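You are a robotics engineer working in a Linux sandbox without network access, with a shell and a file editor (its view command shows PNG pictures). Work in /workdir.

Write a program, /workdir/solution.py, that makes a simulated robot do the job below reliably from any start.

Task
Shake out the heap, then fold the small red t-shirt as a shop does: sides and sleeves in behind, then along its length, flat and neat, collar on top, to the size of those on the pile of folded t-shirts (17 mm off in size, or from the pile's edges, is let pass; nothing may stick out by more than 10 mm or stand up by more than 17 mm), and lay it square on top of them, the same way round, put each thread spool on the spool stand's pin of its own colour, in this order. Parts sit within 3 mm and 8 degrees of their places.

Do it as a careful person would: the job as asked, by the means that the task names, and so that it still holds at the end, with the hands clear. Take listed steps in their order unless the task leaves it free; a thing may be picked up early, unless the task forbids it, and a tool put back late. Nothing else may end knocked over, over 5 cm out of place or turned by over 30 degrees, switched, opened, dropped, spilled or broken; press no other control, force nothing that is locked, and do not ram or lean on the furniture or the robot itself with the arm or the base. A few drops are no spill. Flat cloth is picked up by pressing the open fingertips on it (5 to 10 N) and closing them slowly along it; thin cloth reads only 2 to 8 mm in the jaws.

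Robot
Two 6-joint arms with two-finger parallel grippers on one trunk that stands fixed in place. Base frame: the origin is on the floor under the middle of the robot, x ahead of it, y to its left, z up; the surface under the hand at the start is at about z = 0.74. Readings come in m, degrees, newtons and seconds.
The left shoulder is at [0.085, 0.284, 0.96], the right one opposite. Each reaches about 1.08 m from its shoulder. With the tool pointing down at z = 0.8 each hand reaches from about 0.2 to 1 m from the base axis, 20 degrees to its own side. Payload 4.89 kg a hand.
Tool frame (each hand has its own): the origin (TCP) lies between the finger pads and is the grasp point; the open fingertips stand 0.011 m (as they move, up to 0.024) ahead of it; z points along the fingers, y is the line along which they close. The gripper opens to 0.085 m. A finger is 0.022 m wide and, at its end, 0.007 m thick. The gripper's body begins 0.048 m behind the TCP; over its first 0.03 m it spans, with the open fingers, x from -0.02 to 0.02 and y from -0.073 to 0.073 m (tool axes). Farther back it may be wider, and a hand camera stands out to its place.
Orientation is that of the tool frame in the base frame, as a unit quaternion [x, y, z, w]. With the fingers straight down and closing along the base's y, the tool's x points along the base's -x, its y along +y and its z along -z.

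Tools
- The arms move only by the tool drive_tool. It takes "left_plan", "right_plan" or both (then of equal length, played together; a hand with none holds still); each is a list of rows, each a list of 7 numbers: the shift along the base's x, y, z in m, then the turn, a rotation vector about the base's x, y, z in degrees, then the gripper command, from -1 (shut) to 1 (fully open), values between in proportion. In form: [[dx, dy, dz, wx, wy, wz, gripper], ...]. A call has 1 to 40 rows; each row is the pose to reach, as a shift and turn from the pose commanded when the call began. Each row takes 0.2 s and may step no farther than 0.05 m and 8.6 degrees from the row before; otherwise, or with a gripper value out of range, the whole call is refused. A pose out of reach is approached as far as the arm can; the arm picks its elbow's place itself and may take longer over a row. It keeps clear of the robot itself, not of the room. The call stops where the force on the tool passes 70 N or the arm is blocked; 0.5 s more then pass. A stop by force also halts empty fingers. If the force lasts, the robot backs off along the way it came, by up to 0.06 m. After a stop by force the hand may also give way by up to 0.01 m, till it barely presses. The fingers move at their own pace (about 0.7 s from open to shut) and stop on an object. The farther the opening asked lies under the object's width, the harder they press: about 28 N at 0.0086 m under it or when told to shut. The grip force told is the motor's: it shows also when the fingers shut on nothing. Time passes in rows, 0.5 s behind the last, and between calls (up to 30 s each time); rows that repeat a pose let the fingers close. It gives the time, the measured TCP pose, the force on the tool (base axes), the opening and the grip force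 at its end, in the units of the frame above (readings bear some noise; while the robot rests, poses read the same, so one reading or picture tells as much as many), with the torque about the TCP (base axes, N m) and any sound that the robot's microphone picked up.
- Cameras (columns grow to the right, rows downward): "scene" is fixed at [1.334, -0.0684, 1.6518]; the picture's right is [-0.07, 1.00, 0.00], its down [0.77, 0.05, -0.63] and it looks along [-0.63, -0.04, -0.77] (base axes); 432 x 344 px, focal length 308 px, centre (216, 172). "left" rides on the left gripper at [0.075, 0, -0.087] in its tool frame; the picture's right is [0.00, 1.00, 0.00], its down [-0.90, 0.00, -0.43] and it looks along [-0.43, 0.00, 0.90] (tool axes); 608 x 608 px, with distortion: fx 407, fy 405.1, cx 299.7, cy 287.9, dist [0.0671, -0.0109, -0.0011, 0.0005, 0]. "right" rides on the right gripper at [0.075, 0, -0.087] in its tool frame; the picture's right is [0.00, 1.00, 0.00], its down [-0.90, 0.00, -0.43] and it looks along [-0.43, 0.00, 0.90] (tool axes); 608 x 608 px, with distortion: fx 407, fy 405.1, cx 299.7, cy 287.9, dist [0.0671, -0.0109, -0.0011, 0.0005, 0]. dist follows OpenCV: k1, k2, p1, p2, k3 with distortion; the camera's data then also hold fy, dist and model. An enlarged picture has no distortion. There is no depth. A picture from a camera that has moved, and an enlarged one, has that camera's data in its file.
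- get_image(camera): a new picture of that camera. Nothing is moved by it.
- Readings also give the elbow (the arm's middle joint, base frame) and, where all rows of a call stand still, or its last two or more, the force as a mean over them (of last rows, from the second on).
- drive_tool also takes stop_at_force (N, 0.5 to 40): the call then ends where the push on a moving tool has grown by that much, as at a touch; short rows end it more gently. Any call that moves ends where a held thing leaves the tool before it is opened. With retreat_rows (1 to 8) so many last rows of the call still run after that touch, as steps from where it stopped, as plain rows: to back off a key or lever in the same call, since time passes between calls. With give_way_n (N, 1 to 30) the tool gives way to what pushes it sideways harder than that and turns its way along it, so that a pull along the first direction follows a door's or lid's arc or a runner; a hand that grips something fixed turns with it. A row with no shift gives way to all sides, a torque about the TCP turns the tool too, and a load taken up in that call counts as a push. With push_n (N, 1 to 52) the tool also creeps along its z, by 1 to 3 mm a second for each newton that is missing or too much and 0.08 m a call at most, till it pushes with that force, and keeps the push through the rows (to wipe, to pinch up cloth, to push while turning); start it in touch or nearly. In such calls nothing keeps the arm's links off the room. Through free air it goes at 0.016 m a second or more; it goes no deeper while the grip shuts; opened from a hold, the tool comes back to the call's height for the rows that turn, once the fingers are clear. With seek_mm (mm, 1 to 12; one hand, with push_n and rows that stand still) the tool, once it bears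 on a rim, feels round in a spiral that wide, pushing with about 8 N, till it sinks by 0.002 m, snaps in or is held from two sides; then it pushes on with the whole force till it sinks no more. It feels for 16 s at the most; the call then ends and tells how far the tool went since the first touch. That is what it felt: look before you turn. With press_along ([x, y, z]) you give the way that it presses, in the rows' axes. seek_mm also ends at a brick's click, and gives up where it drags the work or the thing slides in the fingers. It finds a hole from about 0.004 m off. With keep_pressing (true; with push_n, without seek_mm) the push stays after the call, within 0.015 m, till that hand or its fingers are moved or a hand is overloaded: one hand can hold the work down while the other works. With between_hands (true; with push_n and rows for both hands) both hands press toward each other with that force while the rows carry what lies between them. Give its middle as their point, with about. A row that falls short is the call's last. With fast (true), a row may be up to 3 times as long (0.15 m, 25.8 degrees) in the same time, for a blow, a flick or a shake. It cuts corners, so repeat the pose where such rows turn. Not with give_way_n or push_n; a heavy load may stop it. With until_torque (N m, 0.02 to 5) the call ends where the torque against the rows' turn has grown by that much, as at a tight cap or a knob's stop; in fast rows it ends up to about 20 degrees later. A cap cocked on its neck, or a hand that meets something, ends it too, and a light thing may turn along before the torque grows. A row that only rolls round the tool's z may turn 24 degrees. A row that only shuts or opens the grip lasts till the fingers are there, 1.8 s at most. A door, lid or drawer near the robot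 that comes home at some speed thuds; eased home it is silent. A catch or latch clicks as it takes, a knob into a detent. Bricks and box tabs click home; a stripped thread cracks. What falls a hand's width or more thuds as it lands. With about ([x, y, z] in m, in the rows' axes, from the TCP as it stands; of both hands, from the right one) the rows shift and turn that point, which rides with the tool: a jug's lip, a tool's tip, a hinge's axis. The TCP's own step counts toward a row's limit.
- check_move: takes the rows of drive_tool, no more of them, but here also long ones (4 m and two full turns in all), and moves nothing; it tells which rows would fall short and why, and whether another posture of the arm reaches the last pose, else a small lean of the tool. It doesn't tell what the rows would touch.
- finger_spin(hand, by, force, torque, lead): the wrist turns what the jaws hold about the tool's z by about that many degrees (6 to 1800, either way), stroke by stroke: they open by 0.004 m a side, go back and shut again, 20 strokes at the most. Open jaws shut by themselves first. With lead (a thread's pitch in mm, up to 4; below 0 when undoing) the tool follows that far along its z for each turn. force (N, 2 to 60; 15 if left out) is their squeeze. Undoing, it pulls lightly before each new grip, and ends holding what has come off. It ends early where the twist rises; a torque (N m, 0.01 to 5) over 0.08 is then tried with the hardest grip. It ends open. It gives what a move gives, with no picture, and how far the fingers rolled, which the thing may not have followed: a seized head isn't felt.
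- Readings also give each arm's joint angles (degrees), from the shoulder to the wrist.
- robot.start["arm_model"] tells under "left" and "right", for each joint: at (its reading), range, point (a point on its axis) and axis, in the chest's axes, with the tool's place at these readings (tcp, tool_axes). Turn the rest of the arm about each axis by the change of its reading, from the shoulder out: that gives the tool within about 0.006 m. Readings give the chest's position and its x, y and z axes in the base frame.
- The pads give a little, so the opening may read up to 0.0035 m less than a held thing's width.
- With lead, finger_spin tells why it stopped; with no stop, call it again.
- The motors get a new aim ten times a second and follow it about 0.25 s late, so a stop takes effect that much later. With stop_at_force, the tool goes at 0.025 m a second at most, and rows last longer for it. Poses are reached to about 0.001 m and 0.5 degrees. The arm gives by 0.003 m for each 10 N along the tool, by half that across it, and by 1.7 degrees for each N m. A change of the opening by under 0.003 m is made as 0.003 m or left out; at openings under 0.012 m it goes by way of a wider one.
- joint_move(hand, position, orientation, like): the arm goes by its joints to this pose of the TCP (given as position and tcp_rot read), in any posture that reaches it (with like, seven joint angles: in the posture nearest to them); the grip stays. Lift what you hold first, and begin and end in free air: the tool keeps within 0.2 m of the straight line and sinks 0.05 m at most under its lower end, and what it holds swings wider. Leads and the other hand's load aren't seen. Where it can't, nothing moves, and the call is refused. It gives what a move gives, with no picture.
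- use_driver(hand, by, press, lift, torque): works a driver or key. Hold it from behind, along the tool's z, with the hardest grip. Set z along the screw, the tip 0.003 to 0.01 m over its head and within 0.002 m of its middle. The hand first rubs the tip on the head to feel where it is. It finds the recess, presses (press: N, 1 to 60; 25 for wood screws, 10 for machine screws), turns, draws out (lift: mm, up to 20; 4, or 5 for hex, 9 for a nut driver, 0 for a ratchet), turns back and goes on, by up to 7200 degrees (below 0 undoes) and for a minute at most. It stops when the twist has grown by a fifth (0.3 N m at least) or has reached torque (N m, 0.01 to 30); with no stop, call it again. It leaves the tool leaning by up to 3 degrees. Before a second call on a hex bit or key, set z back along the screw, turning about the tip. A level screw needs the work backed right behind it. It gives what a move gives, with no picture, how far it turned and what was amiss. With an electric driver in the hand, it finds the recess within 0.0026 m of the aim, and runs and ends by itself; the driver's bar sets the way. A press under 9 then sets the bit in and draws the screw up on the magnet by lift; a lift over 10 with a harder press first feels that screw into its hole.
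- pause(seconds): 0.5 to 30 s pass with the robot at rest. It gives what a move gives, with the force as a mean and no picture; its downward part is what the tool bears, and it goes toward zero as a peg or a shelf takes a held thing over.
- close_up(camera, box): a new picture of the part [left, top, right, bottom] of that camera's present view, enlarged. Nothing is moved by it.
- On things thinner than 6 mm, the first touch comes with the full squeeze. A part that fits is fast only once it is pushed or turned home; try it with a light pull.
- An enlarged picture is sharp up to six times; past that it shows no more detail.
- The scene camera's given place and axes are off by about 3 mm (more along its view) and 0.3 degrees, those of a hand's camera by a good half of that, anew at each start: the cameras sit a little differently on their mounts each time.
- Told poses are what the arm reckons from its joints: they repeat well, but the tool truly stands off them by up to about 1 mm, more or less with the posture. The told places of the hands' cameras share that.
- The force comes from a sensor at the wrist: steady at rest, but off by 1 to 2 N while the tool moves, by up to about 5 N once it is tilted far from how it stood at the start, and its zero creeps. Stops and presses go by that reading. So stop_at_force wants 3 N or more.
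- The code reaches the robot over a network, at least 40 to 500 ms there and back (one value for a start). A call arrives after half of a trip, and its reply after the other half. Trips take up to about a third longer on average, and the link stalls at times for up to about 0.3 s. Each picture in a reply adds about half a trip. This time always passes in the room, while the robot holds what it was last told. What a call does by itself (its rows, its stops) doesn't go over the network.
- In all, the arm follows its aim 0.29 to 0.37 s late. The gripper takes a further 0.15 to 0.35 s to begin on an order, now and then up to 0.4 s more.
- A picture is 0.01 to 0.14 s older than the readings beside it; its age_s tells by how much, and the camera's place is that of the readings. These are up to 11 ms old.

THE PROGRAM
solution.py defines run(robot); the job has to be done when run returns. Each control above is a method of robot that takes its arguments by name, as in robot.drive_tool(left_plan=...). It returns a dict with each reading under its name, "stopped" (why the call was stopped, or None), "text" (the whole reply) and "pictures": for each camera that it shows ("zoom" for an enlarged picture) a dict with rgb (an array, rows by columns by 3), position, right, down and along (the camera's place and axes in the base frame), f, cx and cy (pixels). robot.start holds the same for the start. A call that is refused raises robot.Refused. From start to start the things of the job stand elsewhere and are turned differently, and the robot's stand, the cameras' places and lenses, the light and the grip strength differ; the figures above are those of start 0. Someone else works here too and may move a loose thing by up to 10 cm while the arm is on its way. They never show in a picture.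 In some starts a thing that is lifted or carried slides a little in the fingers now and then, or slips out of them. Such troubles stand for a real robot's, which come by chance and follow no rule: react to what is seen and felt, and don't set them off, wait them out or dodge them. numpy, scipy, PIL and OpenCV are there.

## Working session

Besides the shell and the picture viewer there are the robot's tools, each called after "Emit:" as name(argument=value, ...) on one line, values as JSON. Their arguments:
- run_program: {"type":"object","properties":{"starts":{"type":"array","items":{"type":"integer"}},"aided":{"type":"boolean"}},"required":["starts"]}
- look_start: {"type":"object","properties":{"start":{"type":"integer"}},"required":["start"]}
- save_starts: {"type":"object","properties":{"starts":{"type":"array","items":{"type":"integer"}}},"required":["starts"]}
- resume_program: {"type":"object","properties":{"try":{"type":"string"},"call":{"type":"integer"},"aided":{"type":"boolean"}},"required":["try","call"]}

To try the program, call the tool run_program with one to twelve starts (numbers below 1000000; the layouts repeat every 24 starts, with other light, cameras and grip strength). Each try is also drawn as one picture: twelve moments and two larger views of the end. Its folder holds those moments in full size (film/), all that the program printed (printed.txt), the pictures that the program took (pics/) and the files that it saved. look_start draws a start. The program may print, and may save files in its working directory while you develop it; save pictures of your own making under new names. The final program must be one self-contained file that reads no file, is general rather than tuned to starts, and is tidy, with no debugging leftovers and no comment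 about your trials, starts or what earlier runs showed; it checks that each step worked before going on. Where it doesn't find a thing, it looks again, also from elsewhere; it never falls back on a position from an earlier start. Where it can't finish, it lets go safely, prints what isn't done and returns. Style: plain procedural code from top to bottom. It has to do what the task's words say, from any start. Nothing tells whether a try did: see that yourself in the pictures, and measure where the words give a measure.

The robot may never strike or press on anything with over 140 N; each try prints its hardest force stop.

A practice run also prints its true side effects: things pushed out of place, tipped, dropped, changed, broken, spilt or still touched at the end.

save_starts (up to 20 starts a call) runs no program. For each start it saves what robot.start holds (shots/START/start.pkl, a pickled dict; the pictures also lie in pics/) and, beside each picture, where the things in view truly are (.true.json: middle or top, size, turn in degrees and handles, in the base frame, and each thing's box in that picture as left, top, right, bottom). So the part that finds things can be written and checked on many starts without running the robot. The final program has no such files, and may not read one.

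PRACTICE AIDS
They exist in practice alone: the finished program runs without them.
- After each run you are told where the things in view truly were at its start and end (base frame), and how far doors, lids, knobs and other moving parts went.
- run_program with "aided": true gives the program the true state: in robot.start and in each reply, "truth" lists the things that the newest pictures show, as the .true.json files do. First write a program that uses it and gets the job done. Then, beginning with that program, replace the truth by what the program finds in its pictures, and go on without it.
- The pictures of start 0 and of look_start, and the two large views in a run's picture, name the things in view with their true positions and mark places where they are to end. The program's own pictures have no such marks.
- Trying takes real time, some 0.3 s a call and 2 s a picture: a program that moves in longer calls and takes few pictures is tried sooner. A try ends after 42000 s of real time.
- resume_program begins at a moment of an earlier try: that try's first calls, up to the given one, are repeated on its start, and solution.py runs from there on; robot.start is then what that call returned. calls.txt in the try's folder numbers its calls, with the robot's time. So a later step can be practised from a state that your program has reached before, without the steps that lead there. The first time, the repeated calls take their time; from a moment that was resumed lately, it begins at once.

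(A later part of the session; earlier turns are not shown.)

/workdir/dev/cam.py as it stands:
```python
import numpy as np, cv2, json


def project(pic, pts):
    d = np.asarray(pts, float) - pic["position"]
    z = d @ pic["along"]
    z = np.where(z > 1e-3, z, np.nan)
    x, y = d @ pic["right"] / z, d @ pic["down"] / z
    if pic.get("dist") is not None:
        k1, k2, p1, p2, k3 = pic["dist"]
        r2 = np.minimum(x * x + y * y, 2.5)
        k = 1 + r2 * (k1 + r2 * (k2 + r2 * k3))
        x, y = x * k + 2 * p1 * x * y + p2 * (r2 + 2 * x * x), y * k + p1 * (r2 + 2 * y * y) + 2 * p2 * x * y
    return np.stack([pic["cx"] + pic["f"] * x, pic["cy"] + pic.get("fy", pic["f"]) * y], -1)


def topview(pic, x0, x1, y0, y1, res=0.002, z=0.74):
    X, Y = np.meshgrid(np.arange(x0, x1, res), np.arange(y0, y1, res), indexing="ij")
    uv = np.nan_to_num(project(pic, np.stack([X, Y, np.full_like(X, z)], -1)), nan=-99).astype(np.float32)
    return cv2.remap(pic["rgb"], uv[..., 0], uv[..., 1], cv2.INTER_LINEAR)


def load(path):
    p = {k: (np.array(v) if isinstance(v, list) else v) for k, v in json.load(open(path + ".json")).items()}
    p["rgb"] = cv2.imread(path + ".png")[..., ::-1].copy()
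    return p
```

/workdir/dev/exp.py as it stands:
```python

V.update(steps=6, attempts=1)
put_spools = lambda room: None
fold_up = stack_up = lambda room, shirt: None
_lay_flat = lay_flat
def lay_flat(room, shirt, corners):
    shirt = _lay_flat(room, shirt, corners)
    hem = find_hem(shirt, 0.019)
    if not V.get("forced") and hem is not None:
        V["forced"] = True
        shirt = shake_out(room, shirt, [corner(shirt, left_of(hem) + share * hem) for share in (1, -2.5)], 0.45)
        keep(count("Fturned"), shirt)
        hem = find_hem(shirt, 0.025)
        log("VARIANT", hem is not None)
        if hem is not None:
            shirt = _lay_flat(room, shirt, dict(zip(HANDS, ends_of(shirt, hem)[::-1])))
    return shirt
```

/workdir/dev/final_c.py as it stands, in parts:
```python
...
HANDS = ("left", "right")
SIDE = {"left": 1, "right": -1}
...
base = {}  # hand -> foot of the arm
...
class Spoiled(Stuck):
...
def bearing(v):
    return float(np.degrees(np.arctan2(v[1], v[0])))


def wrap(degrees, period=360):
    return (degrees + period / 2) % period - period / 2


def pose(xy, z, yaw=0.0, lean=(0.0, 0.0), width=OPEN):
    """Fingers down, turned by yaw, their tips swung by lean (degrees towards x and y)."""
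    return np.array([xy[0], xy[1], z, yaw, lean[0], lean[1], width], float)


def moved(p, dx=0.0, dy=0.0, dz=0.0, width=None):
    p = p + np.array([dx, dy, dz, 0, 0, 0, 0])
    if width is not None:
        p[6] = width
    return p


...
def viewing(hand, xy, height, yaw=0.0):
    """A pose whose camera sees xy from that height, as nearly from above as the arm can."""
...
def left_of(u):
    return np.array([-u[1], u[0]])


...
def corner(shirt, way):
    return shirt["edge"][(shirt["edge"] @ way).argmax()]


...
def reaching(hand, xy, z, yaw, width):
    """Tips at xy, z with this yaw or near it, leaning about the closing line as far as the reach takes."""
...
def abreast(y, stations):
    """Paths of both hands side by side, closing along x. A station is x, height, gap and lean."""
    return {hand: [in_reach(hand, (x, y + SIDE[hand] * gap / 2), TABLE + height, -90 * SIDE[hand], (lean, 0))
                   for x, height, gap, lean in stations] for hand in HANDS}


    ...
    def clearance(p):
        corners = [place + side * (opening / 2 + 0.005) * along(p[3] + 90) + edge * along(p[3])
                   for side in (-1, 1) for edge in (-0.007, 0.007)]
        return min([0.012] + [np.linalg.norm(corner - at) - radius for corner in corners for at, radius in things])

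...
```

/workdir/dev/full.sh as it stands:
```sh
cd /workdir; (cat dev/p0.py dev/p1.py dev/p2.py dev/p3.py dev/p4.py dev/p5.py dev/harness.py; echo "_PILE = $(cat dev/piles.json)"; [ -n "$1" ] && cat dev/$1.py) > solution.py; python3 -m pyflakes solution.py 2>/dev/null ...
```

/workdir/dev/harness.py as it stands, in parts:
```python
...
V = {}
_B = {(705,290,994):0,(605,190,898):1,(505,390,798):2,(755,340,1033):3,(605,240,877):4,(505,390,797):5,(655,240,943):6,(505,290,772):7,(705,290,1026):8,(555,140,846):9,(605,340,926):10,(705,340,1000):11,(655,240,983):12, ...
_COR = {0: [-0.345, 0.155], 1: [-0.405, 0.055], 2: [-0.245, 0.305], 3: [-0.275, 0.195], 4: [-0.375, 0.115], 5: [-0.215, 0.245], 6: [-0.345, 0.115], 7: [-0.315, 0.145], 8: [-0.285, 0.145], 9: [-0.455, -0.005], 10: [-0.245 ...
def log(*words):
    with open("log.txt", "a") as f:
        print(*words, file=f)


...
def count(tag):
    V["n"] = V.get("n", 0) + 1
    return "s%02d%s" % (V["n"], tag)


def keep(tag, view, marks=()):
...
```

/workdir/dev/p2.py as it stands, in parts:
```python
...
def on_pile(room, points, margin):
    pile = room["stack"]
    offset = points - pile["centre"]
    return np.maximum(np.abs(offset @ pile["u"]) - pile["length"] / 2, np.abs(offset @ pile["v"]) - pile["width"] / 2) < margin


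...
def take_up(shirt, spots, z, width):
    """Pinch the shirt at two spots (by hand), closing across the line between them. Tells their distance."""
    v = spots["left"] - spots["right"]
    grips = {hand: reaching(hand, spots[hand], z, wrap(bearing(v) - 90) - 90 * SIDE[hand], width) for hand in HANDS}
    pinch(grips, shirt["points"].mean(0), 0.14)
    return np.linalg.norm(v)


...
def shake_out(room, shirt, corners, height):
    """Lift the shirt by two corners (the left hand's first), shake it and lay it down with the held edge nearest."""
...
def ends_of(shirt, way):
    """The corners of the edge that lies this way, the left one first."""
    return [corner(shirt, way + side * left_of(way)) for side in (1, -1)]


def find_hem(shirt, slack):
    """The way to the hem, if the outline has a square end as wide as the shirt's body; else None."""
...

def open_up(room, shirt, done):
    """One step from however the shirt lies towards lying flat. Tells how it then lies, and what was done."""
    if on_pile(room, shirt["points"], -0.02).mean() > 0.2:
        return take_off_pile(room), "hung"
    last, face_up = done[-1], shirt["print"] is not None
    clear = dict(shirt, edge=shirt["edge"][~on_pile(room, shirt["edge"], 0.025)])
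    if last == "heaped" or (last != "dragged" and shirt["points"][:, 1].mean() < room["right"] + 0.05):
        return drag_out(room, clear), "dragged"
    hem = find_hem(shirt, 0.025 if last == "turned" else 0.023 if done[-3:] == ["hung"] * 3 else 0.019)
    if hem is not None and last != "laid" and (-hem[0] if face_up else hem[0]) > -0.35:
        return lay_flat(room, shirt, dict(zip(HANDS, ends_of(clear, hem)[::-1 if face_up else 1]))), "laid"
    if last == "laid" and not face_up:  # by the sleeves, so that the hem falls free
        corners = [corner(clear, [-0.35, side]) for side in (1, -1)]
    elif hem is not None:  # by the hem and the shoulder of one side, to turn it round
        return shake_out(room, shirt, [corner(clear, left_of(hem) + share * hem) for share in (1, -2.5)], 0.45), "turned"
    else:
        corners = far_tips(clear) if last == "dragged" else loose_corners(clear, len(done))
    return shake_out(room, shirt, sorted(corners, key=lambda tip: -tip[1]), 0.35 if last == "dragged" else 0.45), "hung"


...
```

View /workdir/view/t32a.png

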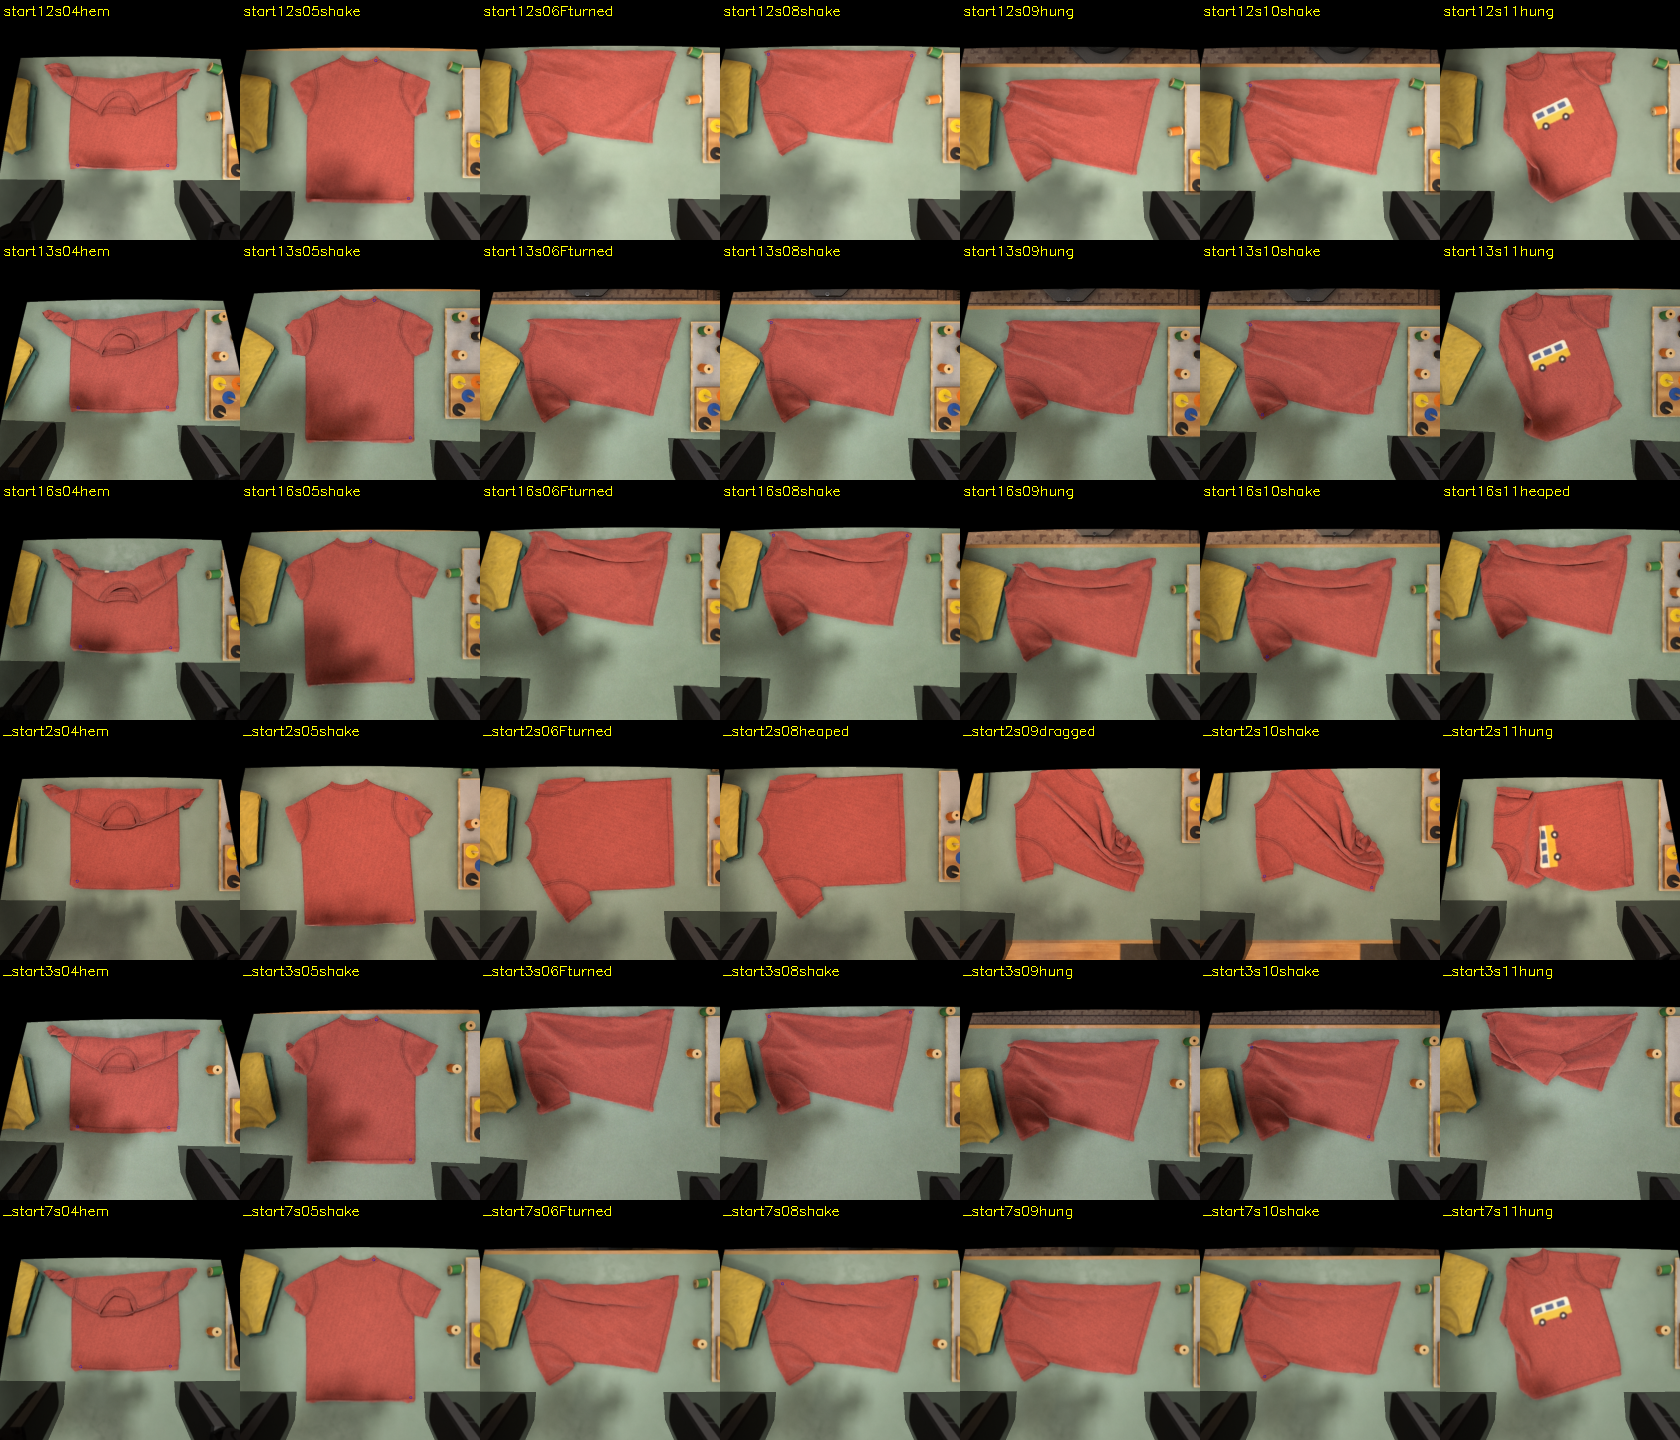

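```bash
cd /workdir && sh dev/full.sh && cp solution.py /tmp/devsol.py && cp dev/final_c.py solution.py && cat > dev/t38.py <<'E'
import numpy as np,sys
sys.path[:0]=['/tmp','/workdir/dev']; sys.dont_write_bytecode=True
import devsol as S
from clear import clearance
g=vars(S)
for h in S.HANDS: S.base[h]=np.array([0.06,0.42*S.SIDE[h],0.96])
B={v:k for k,v in S._B.items()}
def col(n):
    near=B[n][0]/1000-0.225; lo,hi=S._COR[n]; return np.array([max(near+(0.037 if near<0.5 else 0.027),0.345),min((lo+hi)/2,hi-0.25)])
def test(n,L,R,lay):
    c=col(n); rise=0.14
    sp={'left':c+L,'right':c+R}; v=sp['left']-sp['right']
    want={h:S.wrap(S.bearing(v)-90)-90*S.SIDE[h] for h in S.HANDS}
    try: G={h:S.reaching(h,sp[h],0.742,want[h],0.035) for h in S.HANDS}
    except S.Spoiled: return '      out        '
    a={'left':S.pose((0.45,max(c[1]+0.42,0.25)),1.05),'right':S.viewing('right',c+[0.18,0],0.56)}
    up=S.abreast(c[1],[(c[0]+0.2,0.2,0.28,0) if lay else (min(c[0]+0.3,0.8),0.45,min(np.linalg.norm(v),0.44),0)])
    W=[a,{h:S.moved(G[h],dz=rise) for h in G},G,{h:S.moved(G[h],dz=0.04*(not lay)) for h in G},{h:up[h][0] for h in G}]
    m=[min(clearance(g,*(p[h]+(q[h]-p[h])*t for h in S.HANDS))[0] for t in np.linspace(0,1,12)) for p,q in zip(W,W[1:])]
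    return '%4d %4d t%3d %3d'%(min(m[:2])*1e3,m[3]*1e3,G['left'][3]-want['left'],G['right'][3]-want['right'])
for n in sorted(range(24),key=lambda n:np.linalg.norm(col(n)+[.35,-.2]-S.base['left'][:2])):
    print('%2d'%n,np.round(col(n),2),'%.2f'%np.linalg.norm(col(n)+[.35,-.2]-S.base['left'][:2]),'\t','|'.join(test(n,np.array(L),np.array(R),r) for L,R,r in (((.43,.15),(.055,.15),0),((.33,.19),(.05,.19),1),((.055,.15),(.43,.15),0),((.33,-.19),(.05,-.19),1))))
E
python3 dev/t38.py
```

```text
 2 [0.34 0.03] 0.87 	   48   74 t 10   0|  16   29 t 10   0| 142  119 t  0   0|  78   81 t  0   0
17 [0.34 0.01] 0.88 	   24   40 t  0   0| -67  -67 t  0   0| 158  128 t  0   0|  81   85 t  0   0
 5 [ 0.34 -0.01] 0.89 	   42   64 t  0   0| -56  -56 t  0   0| 150  130 t  0   0|  83   86 t  0   0
23 [ 0.34 -0.01] 0.89 	   42   64 t  0   0| -56  -56 t  0   0| 150  130 t  0   0|  83   86 t  0   0
13 [0.47 0.05] 0.94 	   17   31 t 10   0|  15   24 t 10   0|  49   49 t  0  10|  52   55 t  0   0
 7 [ 0.34 -0.11] 0.96 	   79   98 t  0   0|  44   52 t  0   0| 111  116 t  0   0|  64   66 t  0   0
10 [ 0.42 -0.05] 0.98 	   52   62 t  0   0|  29   40 t  0   0| 129  103 t  0   0|  42   42 t  0   0
22 [ 0.47 -0.01] 0.99 	    7   20 t  0   0|  24   33 t 10   0|  63   58 t  0   0|  27   27 t  0   0
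14 [ 0.42 -0.1 ] 1.01 	   65   69 t  0   0|  33   46 t  0   0| 112  108 t  0   0|  16   22 t  0   0
21 [ 0.47 -0.05] 1.01 	   45   45 t  0   0| -17  -17 t  0   0|  78   70 t  0   0|  12   12 t  0   0
 4 [ 0.42 -0.14] 1.03 	   79   79 t  0   0|  41   53 t  0   0|  89   89 t  0   0|   8   16 t-10   0
18 [ 0.47 -0.1 ] 1.05 	   70   76 t  0   0|  33   46 t  0   0| 108   89 t  0   0|   0    2 t-10   0
11 [ 0.52 -0.05] 1.05 	   54   73 t  0   0| -35  -35 t  0   0|  32   32 t  0   0|  10   10 t-10   0
 6 [ 0.47 -0.14] 1.07 	   66   95 t  0   0|  38   50 t  0   0| 104   97 t  0   0|  16   16 t-20   0
19 [ 0.47 -0.14] 1.07 	   66   95 t  0   0|  38   50 t  0   0| 104   97 t  0   0|  16   16 t-20   0
12 [ 0.47 -0.15] 1.08 	   68   96 t  0   0|  40   52 t  0   0| 106   97 t  0   0|      out        
 0 [ 0.52 -0.1 ] 1.08 	   49   74 t  0   0|  32   42 t  0   0|  60   54 t  0   0|      out        
15 [ 0.52 -0.1 ] 1.08 	   49   74 t  0   0|  32   42 t  0   0|  60   54 t  0   0|      out        
16 [ 0.52 -0.1 ] 1.08 	   49   74 t  0   0|  32   42 t  0   0|  60   54 t  0   0|      out        
 1 [ 0.42 -0.2 ] 1.08 	   91  109 t  0   0|  52   62 t  0   0|  68   72 t  0   0|      out        
 3 [ 0.56 -0.05] 1.08 	   36   55 t  0   0| -45  -45 t  0   0|      out        |      out        
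 8 [ 0.52 -0.11] 1.08 	   47   70 t  0   0|  33   44 t  0   0|  65   58 t  0   0|      out        
 9 [ 0.37 -0.26] 1.09 	  119  133 t  0   0|  71   75 t  0   0|  57   81 t  0   0|      out        
20 [ 0.34 -0.34] 1.15 	  125  127 t  0   0|  90   89 t  0   0|  48   73 t  0 -10|      out        
```

```bash
cd /workdir && sed -i 's/want={h:S.wrap(S.bearing(v)-90)-90/want={h:np.clip(S.wrap(S.bearing(v)-90),-LIM,LIM)-90/; s/^def col/LIM=float(sys.argv[1])\ndef col/' dev/t38.py && python3 dev/t38.py 72
```

```text
 2 [0.34 0.03] 0.87 	   48   74 t  0   0|  16   29 t  0   0| 125  102 t  0   0|  78   81 t  0   0
17 [0.34 0.01] 0.88 	   52   78 t  0   0|  21   33 t  0   0| 153  121 t  0   0|  81   85 t  0   0
 5 [ 0.34 -0.01] 0.89 	   54   80 t  0   0|  23   34 t  0   0| 151  124 t  0   0|  83   86 t  0   0
23 [ 0.34 -0.01] 0.89 	   54   80 t  0   0|  23   34 t  0   0| 151  124 t  0   0|  83   86 t  0   0
13 [0.47 0.05] 0.94 	   17   31 t  0   0|  15   24 t  0   0|  56   56 t  0  30|  42   46 t  0   0
 7 [ 0.34 -0.11] 0.96 	   79   98 t  0   0|  44   52 t  0   0| 111  116 t  0   0|  16   17 t  0   0
10 [ 0.42 -0.05] 0.98 	   52   62 t  0   0|  29   40 t  0   0| 113   86 t  0   0|  -2   -2 t  0   0
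22 [ 0.47 -0.01] 0.99 	   36   39 t  0   0|  24   33 t  0   0|  40   35 t  0  10| -17  -17 t  0   0
14 [ 0.42 -0.1 ] 1.01 	   65   69 t  0   0|  33   46 t  0   0| 112  101 t  0   0| -22  -15 t-10   0
21 [ 0.47 -0.05] 1.01 	   45   45 t  0   0|  29   37 t  0   0|  41   29 t  0   0|  -8   -8 t-10   0
 4 [ 0.42 -0.14] 1.03 	   79   79 t  0   0|  41   53 t  0   0|  89   89 t  0   0|  17   26 t-30   0
18 [ 0.47 -0.1 ] 1.05 	   68   73 t  0   0|  33   46 t  0   0|  92   70 t  0   0|   9   13 t-30   0
11 [ 0.52 -0.05] 1.05 	   42   69 t  0   0|  29   36 t  0   0|  40   39 t  0  20|  14   14 t-30   0
 6 [ 0.47 -0.14] 1.07 	   61   91 t  0   0|  38   50 t  0   0| 105   80 t  0   0|  26   26 t-40   0
19 [ 0.47 -0.14] 1.07 	   61   91 t  0   0|  38   50 t  0   0| 105   80 t  0   0|  26   26 t-40   0
12 [ 0.47 -0.15] 1.08 	   57   86 t  0   0|  40   52 t  0   0| 102   86 t  0   0|      out        
 0 [ 0.52 -0.1 ] 1.08 	   29   55 t  0   0|  32   42 t  0   0|  13   -2 t  0   0|      out        
15 [ 0.52 -0.1 ] 1.08 	   29   55 t  0   0|  32   42 t  0   0|  13   -2 t  0   0|      out        
16 [ 0.52 -0.1 ] 1.08 	   29   55 t  0   0|  32   42 t  0   0|  13   -2 t  0   0|      out        
 1 [ 0.42 -0.2 ] 1.08 	   88  106 t  0   0|  52   62 t  0   0|  68   72 t  0   0|  64   64 t-50   0
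 3 [ 0.56 -0.05] 1.08 	   12   33 t  0   0|  28   36 t  0   0|      out        |      out        
 8 [ 0.52 -0.11] 1.08 	   31   56 t  0   0|  33   44 t  0   0|  26   12 t  0   0|      out        
 9 [ 0.37 -0.26] 1.09 	  118  132 t  0   0|  71   75 t  0   0|  57   81 t  0   0|      out        
20 [ 0.34 -0.34] 1.15 	  106  110 t  0   0|  90   89 t  0   0|  48   73 t  0   0|      out        
```

```bash
cd /workdir && python3 - <<'E'
s=open('dev/p2.py').read()
def rep(a,b):
    global s
    assert s.count(a)==1,a
    s=s.replace(a,b)
rep('''    elif hem is not None:  # by the hem and the shoulder of one side, to turn it round
        return shake_out(room, shirt, [corner(clear, left_of(hem) + share * hem) for share in (1, -2.5)], 0.45), "turned"
''','''    elif hem is not None:
        return shake_out(room, shirt, side_corners(room, clear, hem), 0.45), "turned"
''')
rep('''def open_up(''','''def side_corners(room, shirt, hem):
    """Hem and shoulder of one side, to turn the shirt by: in the order that brings the hem within both hands' reach."""
    side = left_of(hem) * np.sign(hem[0])
    tip = corner(shirt, hem + side)
    inward = np.maximum((tip - shirt["edge"]) @ side - 0.005, 0)
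    shoulder = shirt["edge"][(shirt["edge"] @ hem + 2 * inward).argmin()]
    left_reaches_across = np.linalg.norm(room["collar"] + [0.35, -0.2] - base["left"][:2]) < 0.985
    return [shoulder, tip] if left_reaches_across else [tip, shoulder]


def open_up(''')
rep('''    grips = {hand: reaching(hand, spots[hand], z, wrap(bearing(v) - 90) - 90 * SIDE[hand], width) for hand in HANDS}
''','''    turn = max(wrap(bearing(v) - 90), -75)
    grips = {hand: reaching(hand, spots[hand], z, turn - 90 * SIDE[hand], width) for hand in HANDS}
''')
open('dev/p2.py','w').write(s)
open('dev/exp.py','w').write('''
V.update(steps=3, attempts=1)
put_spools = lambda room: None
fold_up = stack_up = lambda room, shirt: None
_lay_flat = lay_flat
def lay_flat(room, shirt, corners):
    shirt = _lay_flat(room, shirt, corners)
    for k in range(2):
        hem = find_hem(shirt, 0.019)
        keep(count("Flaid"), shirt)
        if hem is None:
            break
        was_up = shirt["print"] is not None
        shirt = shake_out(room, shirt, side_corners(room, shirt, hem), 0.45)
        keep(count("Fturned"), shirt)
        hem = find_hem(shirt, 0.025)
        log("VARIANT", k, was_up, hem, shirt["print"])
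        if hem is None:
            break
        clear = dict(shirt, edge=shirt["edge"][~on_pile(room, shirt["edge"], 0.025)])
        flip = (shirt["print"] is not None) == was_up
        shirt = _lay_flat(room, shirt, dict(zip(HANDS, ends_of(clear, hem)[::-1 if flip else 1])))
        log("VARIANT laid", shirt["print"], shirt["area"])
    return shirt
''')
E
sh dev/full.sh && python3 dev/fake2.py 9 | tail -3; sh dev/full.sh exp
```

```text
Done.
9 ok 399.4 ["SPOILED the shirt lies off the pile's ed"]
```

Emit:
run_program(starts=[2,3,7,12,13,16], aided=true)

```text
start 2: the program ran to its end; ended at 200 s after 79 calls; force stops 0; side effects: none; picture: runs/033_start2/film.png
truly, at the start (base frame, m): small red t-shirt middle [0.798, -0.351, 0.772], its own corners (two of the hem, then the upper outer ends) [[0.724, -0.322, 0.741], [0.794, -0.345, 0.741], [0.803, -0.461, 0.741], [0.78, -0.258, 0.741]], the middle of its top edge [0.866, -0.406, 0.745], 20% lying open; red thread spool middle [0.346, 0.407, 0.767], turned -92.0 degrees; orange thread spool middle [0.477, 0.334, 0.767], turned 90.0 degrees; yellow thread spool middle [0.423, 0.446, 0.767], turned 90.0 degrees; green thread spool middle [0.311, 0.328, 0.752], turned -89.0 degrees; blue thread spool middle [0.345, 0.495, 0.752], turned 12.0 degrees; purple thread spool middle [0.477, 0.446, 0.767], turned 90.0 degrees; black thread spool middle [0.455, 0.378, 0.767], turned 111.0 degrees; spool stand middle [0.597, 0.39, 0.77], turned -90.0 degrees; grey sewing board middle [0.505, 0.39, 0.744], turned -90.0 degrees
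truly, at the end (base frame, m): small red t-shirt middle [0.541, 0.021, 0.744], its own corners (two of the hem, then the upper outer ends) [[0.768, 0.166, 0.742], [0.769, -0.135, 0.749], [0.403, -0.154, 0.749], [0.429, 0.253, 0.746]], the middle of its top edge [0.342, 0.021, 0.742], 94% lying open; red thread spool middle [0.346, 0.407, 0.767], turned -92.0 degrees; orange thread spool middle [0.477, 0.334, 0.767], turned 90.0 degrees; yellow thread spool middle [0.423, 0.446, 0.767], turned 90.0 degrees; green thread spool middle [0.311, 0.328, 0.752], turned -89.0 degrees; blue thread spool middle [0.345, 0.495, 0.752], turned 12.0 degrees; purple thread spool middle [0.477, 0.446, 0.767], turned 90.0 degrees; black thread spool middle [0.455, 0.378, 0.767], turned 111.0 degrees; grey sewing board middle [0.505, 0.39, 0.744], turned -90.0 degrees; spool stand middle [0.597, 0.39, 0.77], turned -90.0 degrees; folded t-shirt middle [0.492, -0.361, 0.771], turned -95.0 degrees; folded t-shirt middle [0.502, -0.363, 0.75], turned -98.0 degrees
Not done: the red shirt folded on the pile, the spools on their pins (the shirt could not be spread out).

start 3: the program ran to its end; ended at 101 s after 46 calls; force stops 0; side effects: none; picture: runs/033_start3/film.png
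truly, at the start (base frame, m): small red t-shirt middle [1.033, -0.452, 0.772], its own corners (two of the hem, then the upper outer ends) [[0.956, -0.433, 0.741], [1.027, -0.447, 0.741], [1.051, -0.561, 0.741], [1.003, -0.362, 0.741]], the middle of its top edge [1.106, -0.498, 0.745], 20% lying open; red thread spool middle [0.618, 0.34, 0.767], turned 90.0 degrees; orange thread spool middle [0.7, 0.211, 0.758], turned -24.0 degrees; yellow thread spool middle [0.687, 0.417, 0.767], turned -72.0 degrees; green thread spool middle [0.578, 0.25, 0.758], turned -122.0 degrees; blue thread spool middle [0.618, 0.396, 0.767], turned 90.0 degrees; purple thread spool middle [0.727, 0.396, 0.767], turned 90.0 degrees; black thread spool middle [0.673, 0.34, 0.767], turned 90.0 degrees; grey sewing board middle [0.755, 0.34, 0.744], turned -90.0 degrees; spool stand middle [0.847, 0.34, 0.77], turned -90.0 degrees; folded t-shirt middle [0.771, -0.403, 0.771], turned -81.0 degrees; folded t-shirt middle [0.782, -0.391, 0.75], turned -83.0 degrees
truly, at the end (base frame, m): small red t-shirt middle [0.762, -0.057, 0.746], its own corners (two of the hem, then the upper outer ends) [[0.595, 0.09, 0.759], [0.593, -0.211, 0.755], [0.876, -0.274, 0.744], [0.828, 0.105, 0.741]], the middle of its top edge [0.951, -0.042, 0.742], 83% lying open; red thread spool middle [0.618, 0.34, 0.767], turned 90.0 degrees; orange thread spool middle [0.7, 0.211, 0.758], turned -24.0 degrees; yellow thread spool middle [0.687, 0.417, 0.767], turned -72.0 degrees; green thread spool middle [0.578, 0.25, 0.758], turned -122.0 degrees; blue thread spool middle [0.618, 0.396, 0.767], turned 90.0 degrees; purple thread spool middle [0.727, 0.396, 0.767], turned 90.0 degrees; black thread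 spool middle [0.673, 0.34, 0.767], turned 90.0 degrees; grey sewing board middle [0.755, 0.34, 0.744], turned -90.0 degrees
Not done: the red shirt folded on the pile, the spools on their pins (the shirt could not be spread out).

start 7: the program ran to its end; ended at 211 s after 79 calls; force stops 0; side effects: none; picture: runs/033_start7/film.png
truly, at the start (base frame, m): small red t-shirt middle [0.772, -0.478, 0.772], its own corners (two of the hem, then the upper outer ends) [[0.693, -0.472, 0.741], [0.766, -0.474, 0.741], [0.808, -0.583, 0.741], [0.728, -0.395, 0.741]], the middle of its top edge [0.852, -0.512, 0.745], 21% lying open; red thread spool middle [0.385, 0.273, 0.767], turned -91.0 degrees; orange thread spool middle [0.554, 0.161, 0.758], turned -13.0 degrees; yellow thread spool middle [0.423, 0.346, 0.767], turned 90.0 degrees; green thread spool middle [0.377, 0.17, 0.752], turned -173.0 degrees; blue thread spool middle [0.346, 0.346, 0.767], turned -46.0 degrees; purple thread spool middle [0.477, 0.405, 0.752], turned 3.0 degrees; black thread spool middle [0.439, 0.275, 0.767], turned 169.0 degrees; spool stand middle [0.597, 0.29, 0.77], turned -90.0 degrees; grey sewing board middle [0.505, 0.29, 0.744], turned -90.0 degrees
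truly, at the end (base frame, m): small red t-shirt middle [0.543, -0.117, 0.744], its own corners (two of the hem, then the upper outer ends) [[0.758, 0.041, 0.743], [0.769, -0.251, 0.744], [0.43, -0.189, 0.747], [0.417, 0.036, 0.756]], the middle of its top edge [0.344, -0.136, 0.742], 88% lying open; red thread spool middle [0.385, 0.273, 0.767], turned -91.0 degrees; orange thread spool middle [0.554, 0.161, 0.758], turned -13.0 degrees; yellow thread spool middle [0.423, 0.346, 0.767], turned 90.0 degrees; green thread spool middle [0.377, 0.17, 0.752], turned -173.0 degrees; blue thread spool middle [0.346, 0.346, 0.767], turned -46.0 degrees; purple thread spool middle [0.477, 0.405, 0.752], turned 3.0 degrees; black thread spool middle [0.439, 0.275, 0.767], turned 169.0 degrees; grey sewing board middle [0.505, 0.29, 0.744], turned -90.0 degrees; folded t-shirt middle [0.449, -0.45, 0.771], turned -108.0 degrees; spool stand middle [0.597, 0.29, 0.77], turned -90.0 degrees; folded t-shirt middle [0.459, -0.448, 0.75], turned -111.0 degrees
Not done: the red shirt folded on the pile, the spools on their pins (the shirt could not be spread out).

start 12: the program ran to its end; ended at 220 s after 79 calls; force stops 0; side effects: none; picture: runs/033_start12/film.png
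truly, at the start (base frame, m): small red t-shirt middle [0.983, -0.452, 0.772], its own corners (two of the hem, then the upper outer ends) [[0.905, -0.466, 0.741], [0.976, -0.45, 0.741], [1.043, -0.545, 0.741], [0.92, -0.382, 0.741]], the middle of its top edge [1.069, -0.466, 0.745], 21% lying open; red thread spool middle [0.518, 0.24, 0.767], turned 90.0 degrees; orange thread spool middle [0.63, 0.123, 0.752], turned -171.0 degrees; yellow thread spool middle [0.573, 0.296, 0.767], turned 90.0 degrees; green thread spool middle [0.489, 0.128, 0.752], turned 162.0 degrees; blue thread spool middle [0.518, 0.296, 0.767], turned 90.0 degrees; purple thread spool middle [0.613, 0.359, 0.752], turned -172.0 degrees; black thread spool middle [0.573, 0.24, 0.767], turned 90.0 degrees; grey sewing board middle [0.655, 0.24, 0.744], turned -90.0 degrees; spool stand middle [0.747, 0.24, 0.77], turned -90.0 degrees; folded t-shirt middle [0.627, -0.501, 0.771], turned -96.0 degrees; folded t-shirt middle [0.637, -0.504, 0.75], turned -98.0 degrees
truly, at the end (base frame, m): small red t-shirt middle [0.679, -0.153, 0.744], its own corners (two of the hem, then the upper outer ends) [[0.887, -0.014, 0.754], [0.896, -0.295, 0.752], [0.562, -0.38, 0.747], [0.57, 0.08, 0.747]], the middle of its top edge [0.478, -0.159, 0.742], 96% lying open; red thread spool middle [0.518, 0.24, 0.767], turned 90.0 degrees; orange thread spool middle [0.63, 0.123, 0.752], turned -171.0 degrees; yellow thread spool middle [0.573, 0.296, 0.767], turned 90.0 degrees; green thread spool middle [0.489, 0.128, 0.752], turned 162.0 degrees; blue thread spool middle [0.518, 0.296, 0.767], turned 90.0 degrees; purple thread spool middle [0.613, 0.359, 0.752], turned -172.0 degrees; black thread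 spool middle [0.573, 0.24, 0.767], turned 90.0 degrees; grey sewing board middle [0.655, 0.24, 0.744], turned -90.0 degrees; folded t-shirt middle [0.627, -0.501, 0.771], turned -96.0 degrees; folded t-shirt middle [0.637, -0.504, 0.75], turned -98.0 degrees; spool stand middle [0.747, 0.24, 0.77], turned -90.0 degrees
Not done: the red shirt folded on the pile, the spools on their pins (the shirt could not be spread out).

start 13: the program ran to its end; ended at 239 s after 79 calls; force stops 0; side effects: none; picture: runs/033_start13/film.png
truly, at the start (base frame, m): small red t-shirt middle [0.929, -0.276, 0.772], its own corners (two of the hem, then the upper outer ends) [[0.851, -0.262, 0.741], [0.923, -0.271, 0.741], [0.954, -0.384, 0.741], [0.894, -0.189, 0.741]], the middle of its top edge [1.006, -0.318, 0.745], 21% lying open; red thread spool middle [0.528, 0.39, 0.767], turned 23.0 degrees; orange thread spool middle [0.627, 0.334, 0.767], turned 90.0 degrees; yellow thread spool middle [0.588, 0.466, 0.767], turned 94.0 degrees; green thread spool middle [0.518, 0.334, 0.767], turned 90.0 degrees; blue thread spool middle [0.456, 0.467, 0.752], turned 97.0 degrees; purple thread spool middle [0.627, 0.446, 0.767], turned 90.0 degrees; black thread spool middle [0.573, 0.39, 0.767], turned 90.0 degrees; grey sewing board middle [0.655, 0.39, 0.744], turned -90.0 degrees; spool stand middle [0.747, 0.39, 0.77], turned -90.0 degrees; folded t-shirt middle [0.655, -0.317, 0.771], turned -119.0 degrees; folded t-shirt middle [0.663, -0.314, 0.75], turned -122.0 degrees
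truly, at the end (base frame, m): small red t-shirt middle [0.66, 0.058, 0.745], its own corners (two of the hem, then the upper outer ends) [[0.89, 0.182, 0.742], [0.884, -0.081, 0.747], [0.528, -0.017, 0.761], [0.543, 0.263, 0.747]], the middle of its top edge [0.465, 0.054, 0.745], 81% lying open; red thread spool middle [0.528, 0.39, 0.767], turned 23.0 degrees; orange thread spool middle [0.627, 0.334, 0.767], turned 90.0 degrees; yellow thread spool middle [0.588, 0.466, 0.767], turned 94.0 degrees; green thread spool middle [0.518, 0.334, 0.767], turned 90.0 degrees; blue thread spool middle [0.456, 0.467, 0.752], turned 97.0 degrees; purple thread spool middle [0.627, 0.446, 0.767], turned 90.0 degrees; black thread spool middle [0.573, 0.39, 0.767], turned 90.0 degrees; grey sewing board middle [0.655, 0.39, 0.744], turned -90.0 degrees; folded t-shirt middle [0.655, -0.317, 0.771], turned -119.0 degrees; folded t-shirt middle [0.663, -0.314, 0.75], turned -122.0 degrees; spool stand middle [0.747, 0.39, 0.77], turned -90.0 degrees
Not done: the red shirt folded on the pile, the spools on their pins (the shirt could not be spread out).

start 16: the program ran to its end; ended at 236 s after 81 calls; force stops 0; side effects: none; picture: runs/033_start16/film.png
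truly, at the start (base frame, m): small red t-shirt middle [1.001, -0.394, 0.772], its own corners (two of the hem, then the upper outer ends) [[0.93, -0.428, 0.741], [0.994, -0.394, 0.741], [1.084, -0.467, 0.741], [0.921, -0.344, 0.741]], the middle of its top edge [1.087, -0.384, 0.745], 20% lying open; red thread spool middle [0.583, 0.262, 0.767], turned -76.0 degrees; orange thread spool middle [0.689, 0.235, 0.767], turned 177.0 degrees; yellow thread spool middle [0.623, 0.346, 0.767], turned 90.0 degrees; green thread spool middle [0.614, 0.177, 0.752], turned 6.0 degrees; blue thread spool middle [0.511, 0.372, 0.752], turned -79.0 degrees; purple thread spool middle [0.677, 0.346, 0.767], turned 90.0 degrees; black thread spool middle [0.635, 0.257, 0.767], turned -14.0 degrees; grey sewing board middle [0.705, 0.29, 0.744], turned -90.0 degrees; spool stand middle [0.797, 0.29, 0.77], turned -90.0 degrees; folded t-shirt middle [0.646, -0.43, 0.771], turned -106.0 degrees; folded t-shirt middle [0.656, -0.429, 0.75], turned -108.0 degrees
truly, at the end (base frame, m): small red t-shirt middle [0.726, -0.103, 0.743], its own corners (two of the hem, then the upper outer ends) [[0.946, 0.059, 0.749], [0.949, -0.249, 0.75], [0.611, -0.275, 0.759], [0.622, 0.122, 0.754]], the middle of its top edge [0.526, -0.11, 0.742], 97% lying open; red thread spool middle [0.583, 0.262, 0.767], turned -76.0 degrees; orange thread spool middle [0.689, 0.235, 0.767], turned 177.0 degrees; yellow thread spool middle [0.623, 0.346, 0.767], turned 90.0 degrees; green thread spool middle [0.614, 0.177, 0.752], turned 6.0 degrees; blue thread spool middle [0.511, 0.372, 0.752], turned -79.0 degrees; purple thread spool middle [0.677, 0.346, 0.767], turned 90.0 degrees; black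 thread spool middle [0.635, 0.257, 0.767], turned -14.0 degrees; folded t-shirt middle [0.646, -0.43, 0.771], turned -106.0 degrees; grey sewing board middle [0.705, 0.29, 0.744], turned -90.0 degrees; folded t-shirt middle [0.656, -0.429, 0.75], turned -108.0 degrees
Not done: the red shirt folded on the pile, the spools on their pins (the shirt could not be spread out).
```

```bash
cd /workdir; cp dev/final_c.py solution.py; for d in runs/033_*; do echo $d; grep -h "SPOILED\|STEPS\|VARIANT\|would meet" $d/log.txt | cut -c1-260; done; python3 - <<'E'
import cv2,glob,numpy as np
rows=[]
for d in sorted(glob.glob('runs/033_*')):
    fs=sorted(glob.glob(d+'/k_*.png'))
    fs=[f for f in fs if any(k in f for k in ('F','laid'))][:5] if len(fs)>8 else fs[:5]
    ims=[]
    for f in fs:
        im=cv2.resize(cv2.imread(f),(230,230),interpolation=cv2.INTER_AREA); cv2.putText(im,d[-7:]+f.split('k_')[-1][:-4],(3,15),0,0.45,(0,255,255),1); ims.append(im)
    while len(ims)<5: ims.append(np.zeros((230,230,3),np.uint8))
    rows.append(np.hstack(ims))
cv2.imwrite('view/t33a.png',np.vstack(rows))
E
```

```text
runs/033_start12
VARIANT 0 False [-0.00343641  0.9999941 ] None
VARIANT laid [ 0.99980882 -0.01955313] 0.13708
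VARIANT 1 True [0.13543128 0.99078674] [0.02484102 0.99969141]
VARIANT laid None 0.14335399999999998
STEPS ['heaped', 'dragged', 'hung', 'laid']
runs/033_start13
VARIANT 0 False [-0.00671126 -0.99997748] [-0.01300831 -0.99991539]
VARIANT laid [ 0.99995364 -0.00962858] 0.141343
VARIANT 1 True [ 0.10856943 -0.99408887] None
VARIANT laid None 0.122628
STEPS ['heaped', 'dragged', 'hung', 'laid']
runs/033_start16
VARIANT 0 False [-0.03365096  0.99943365] None
VARIANT laid [0.99910797 0.04222876] 0.13824899999999998
VARIANT 1 True [-0.03512209  0.99938303] [-0.06008542  0.99819324]
VARIANT laid None 0.146389
STEPS ['heaped', 'dragged', 'hung', 'laid']
runs/033_start2
VARIANT 0 False [-0.02846947 -0.99959466] [-0.02334162 -0.99972755]
VARIANT laid [ 0.99997354 -0.00727444] 0.140438
VARIANT 1 True [ 0.0124214  -0.99992285] None
VARIANT laid None 0.145893
STEPS ['heaped', 'dragged', 'hung', 'laid']
runs/033_start3
STEPS ['heaped', 'dragged', 'hung', 'hung']
runs/033_start7
VARIANT 0 False [-0.0798722  -0.99680511] [-0.07749919 -0.99699241]
VARIANT laid [0.99960096 0.02824739] 0.139709
VARIANT 1 True [ 0.03193259 -0.99949002] None
VARIANT laid None 0.13387
STEPS ['heaped', 'dragged', 'hung', 'laid']
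```

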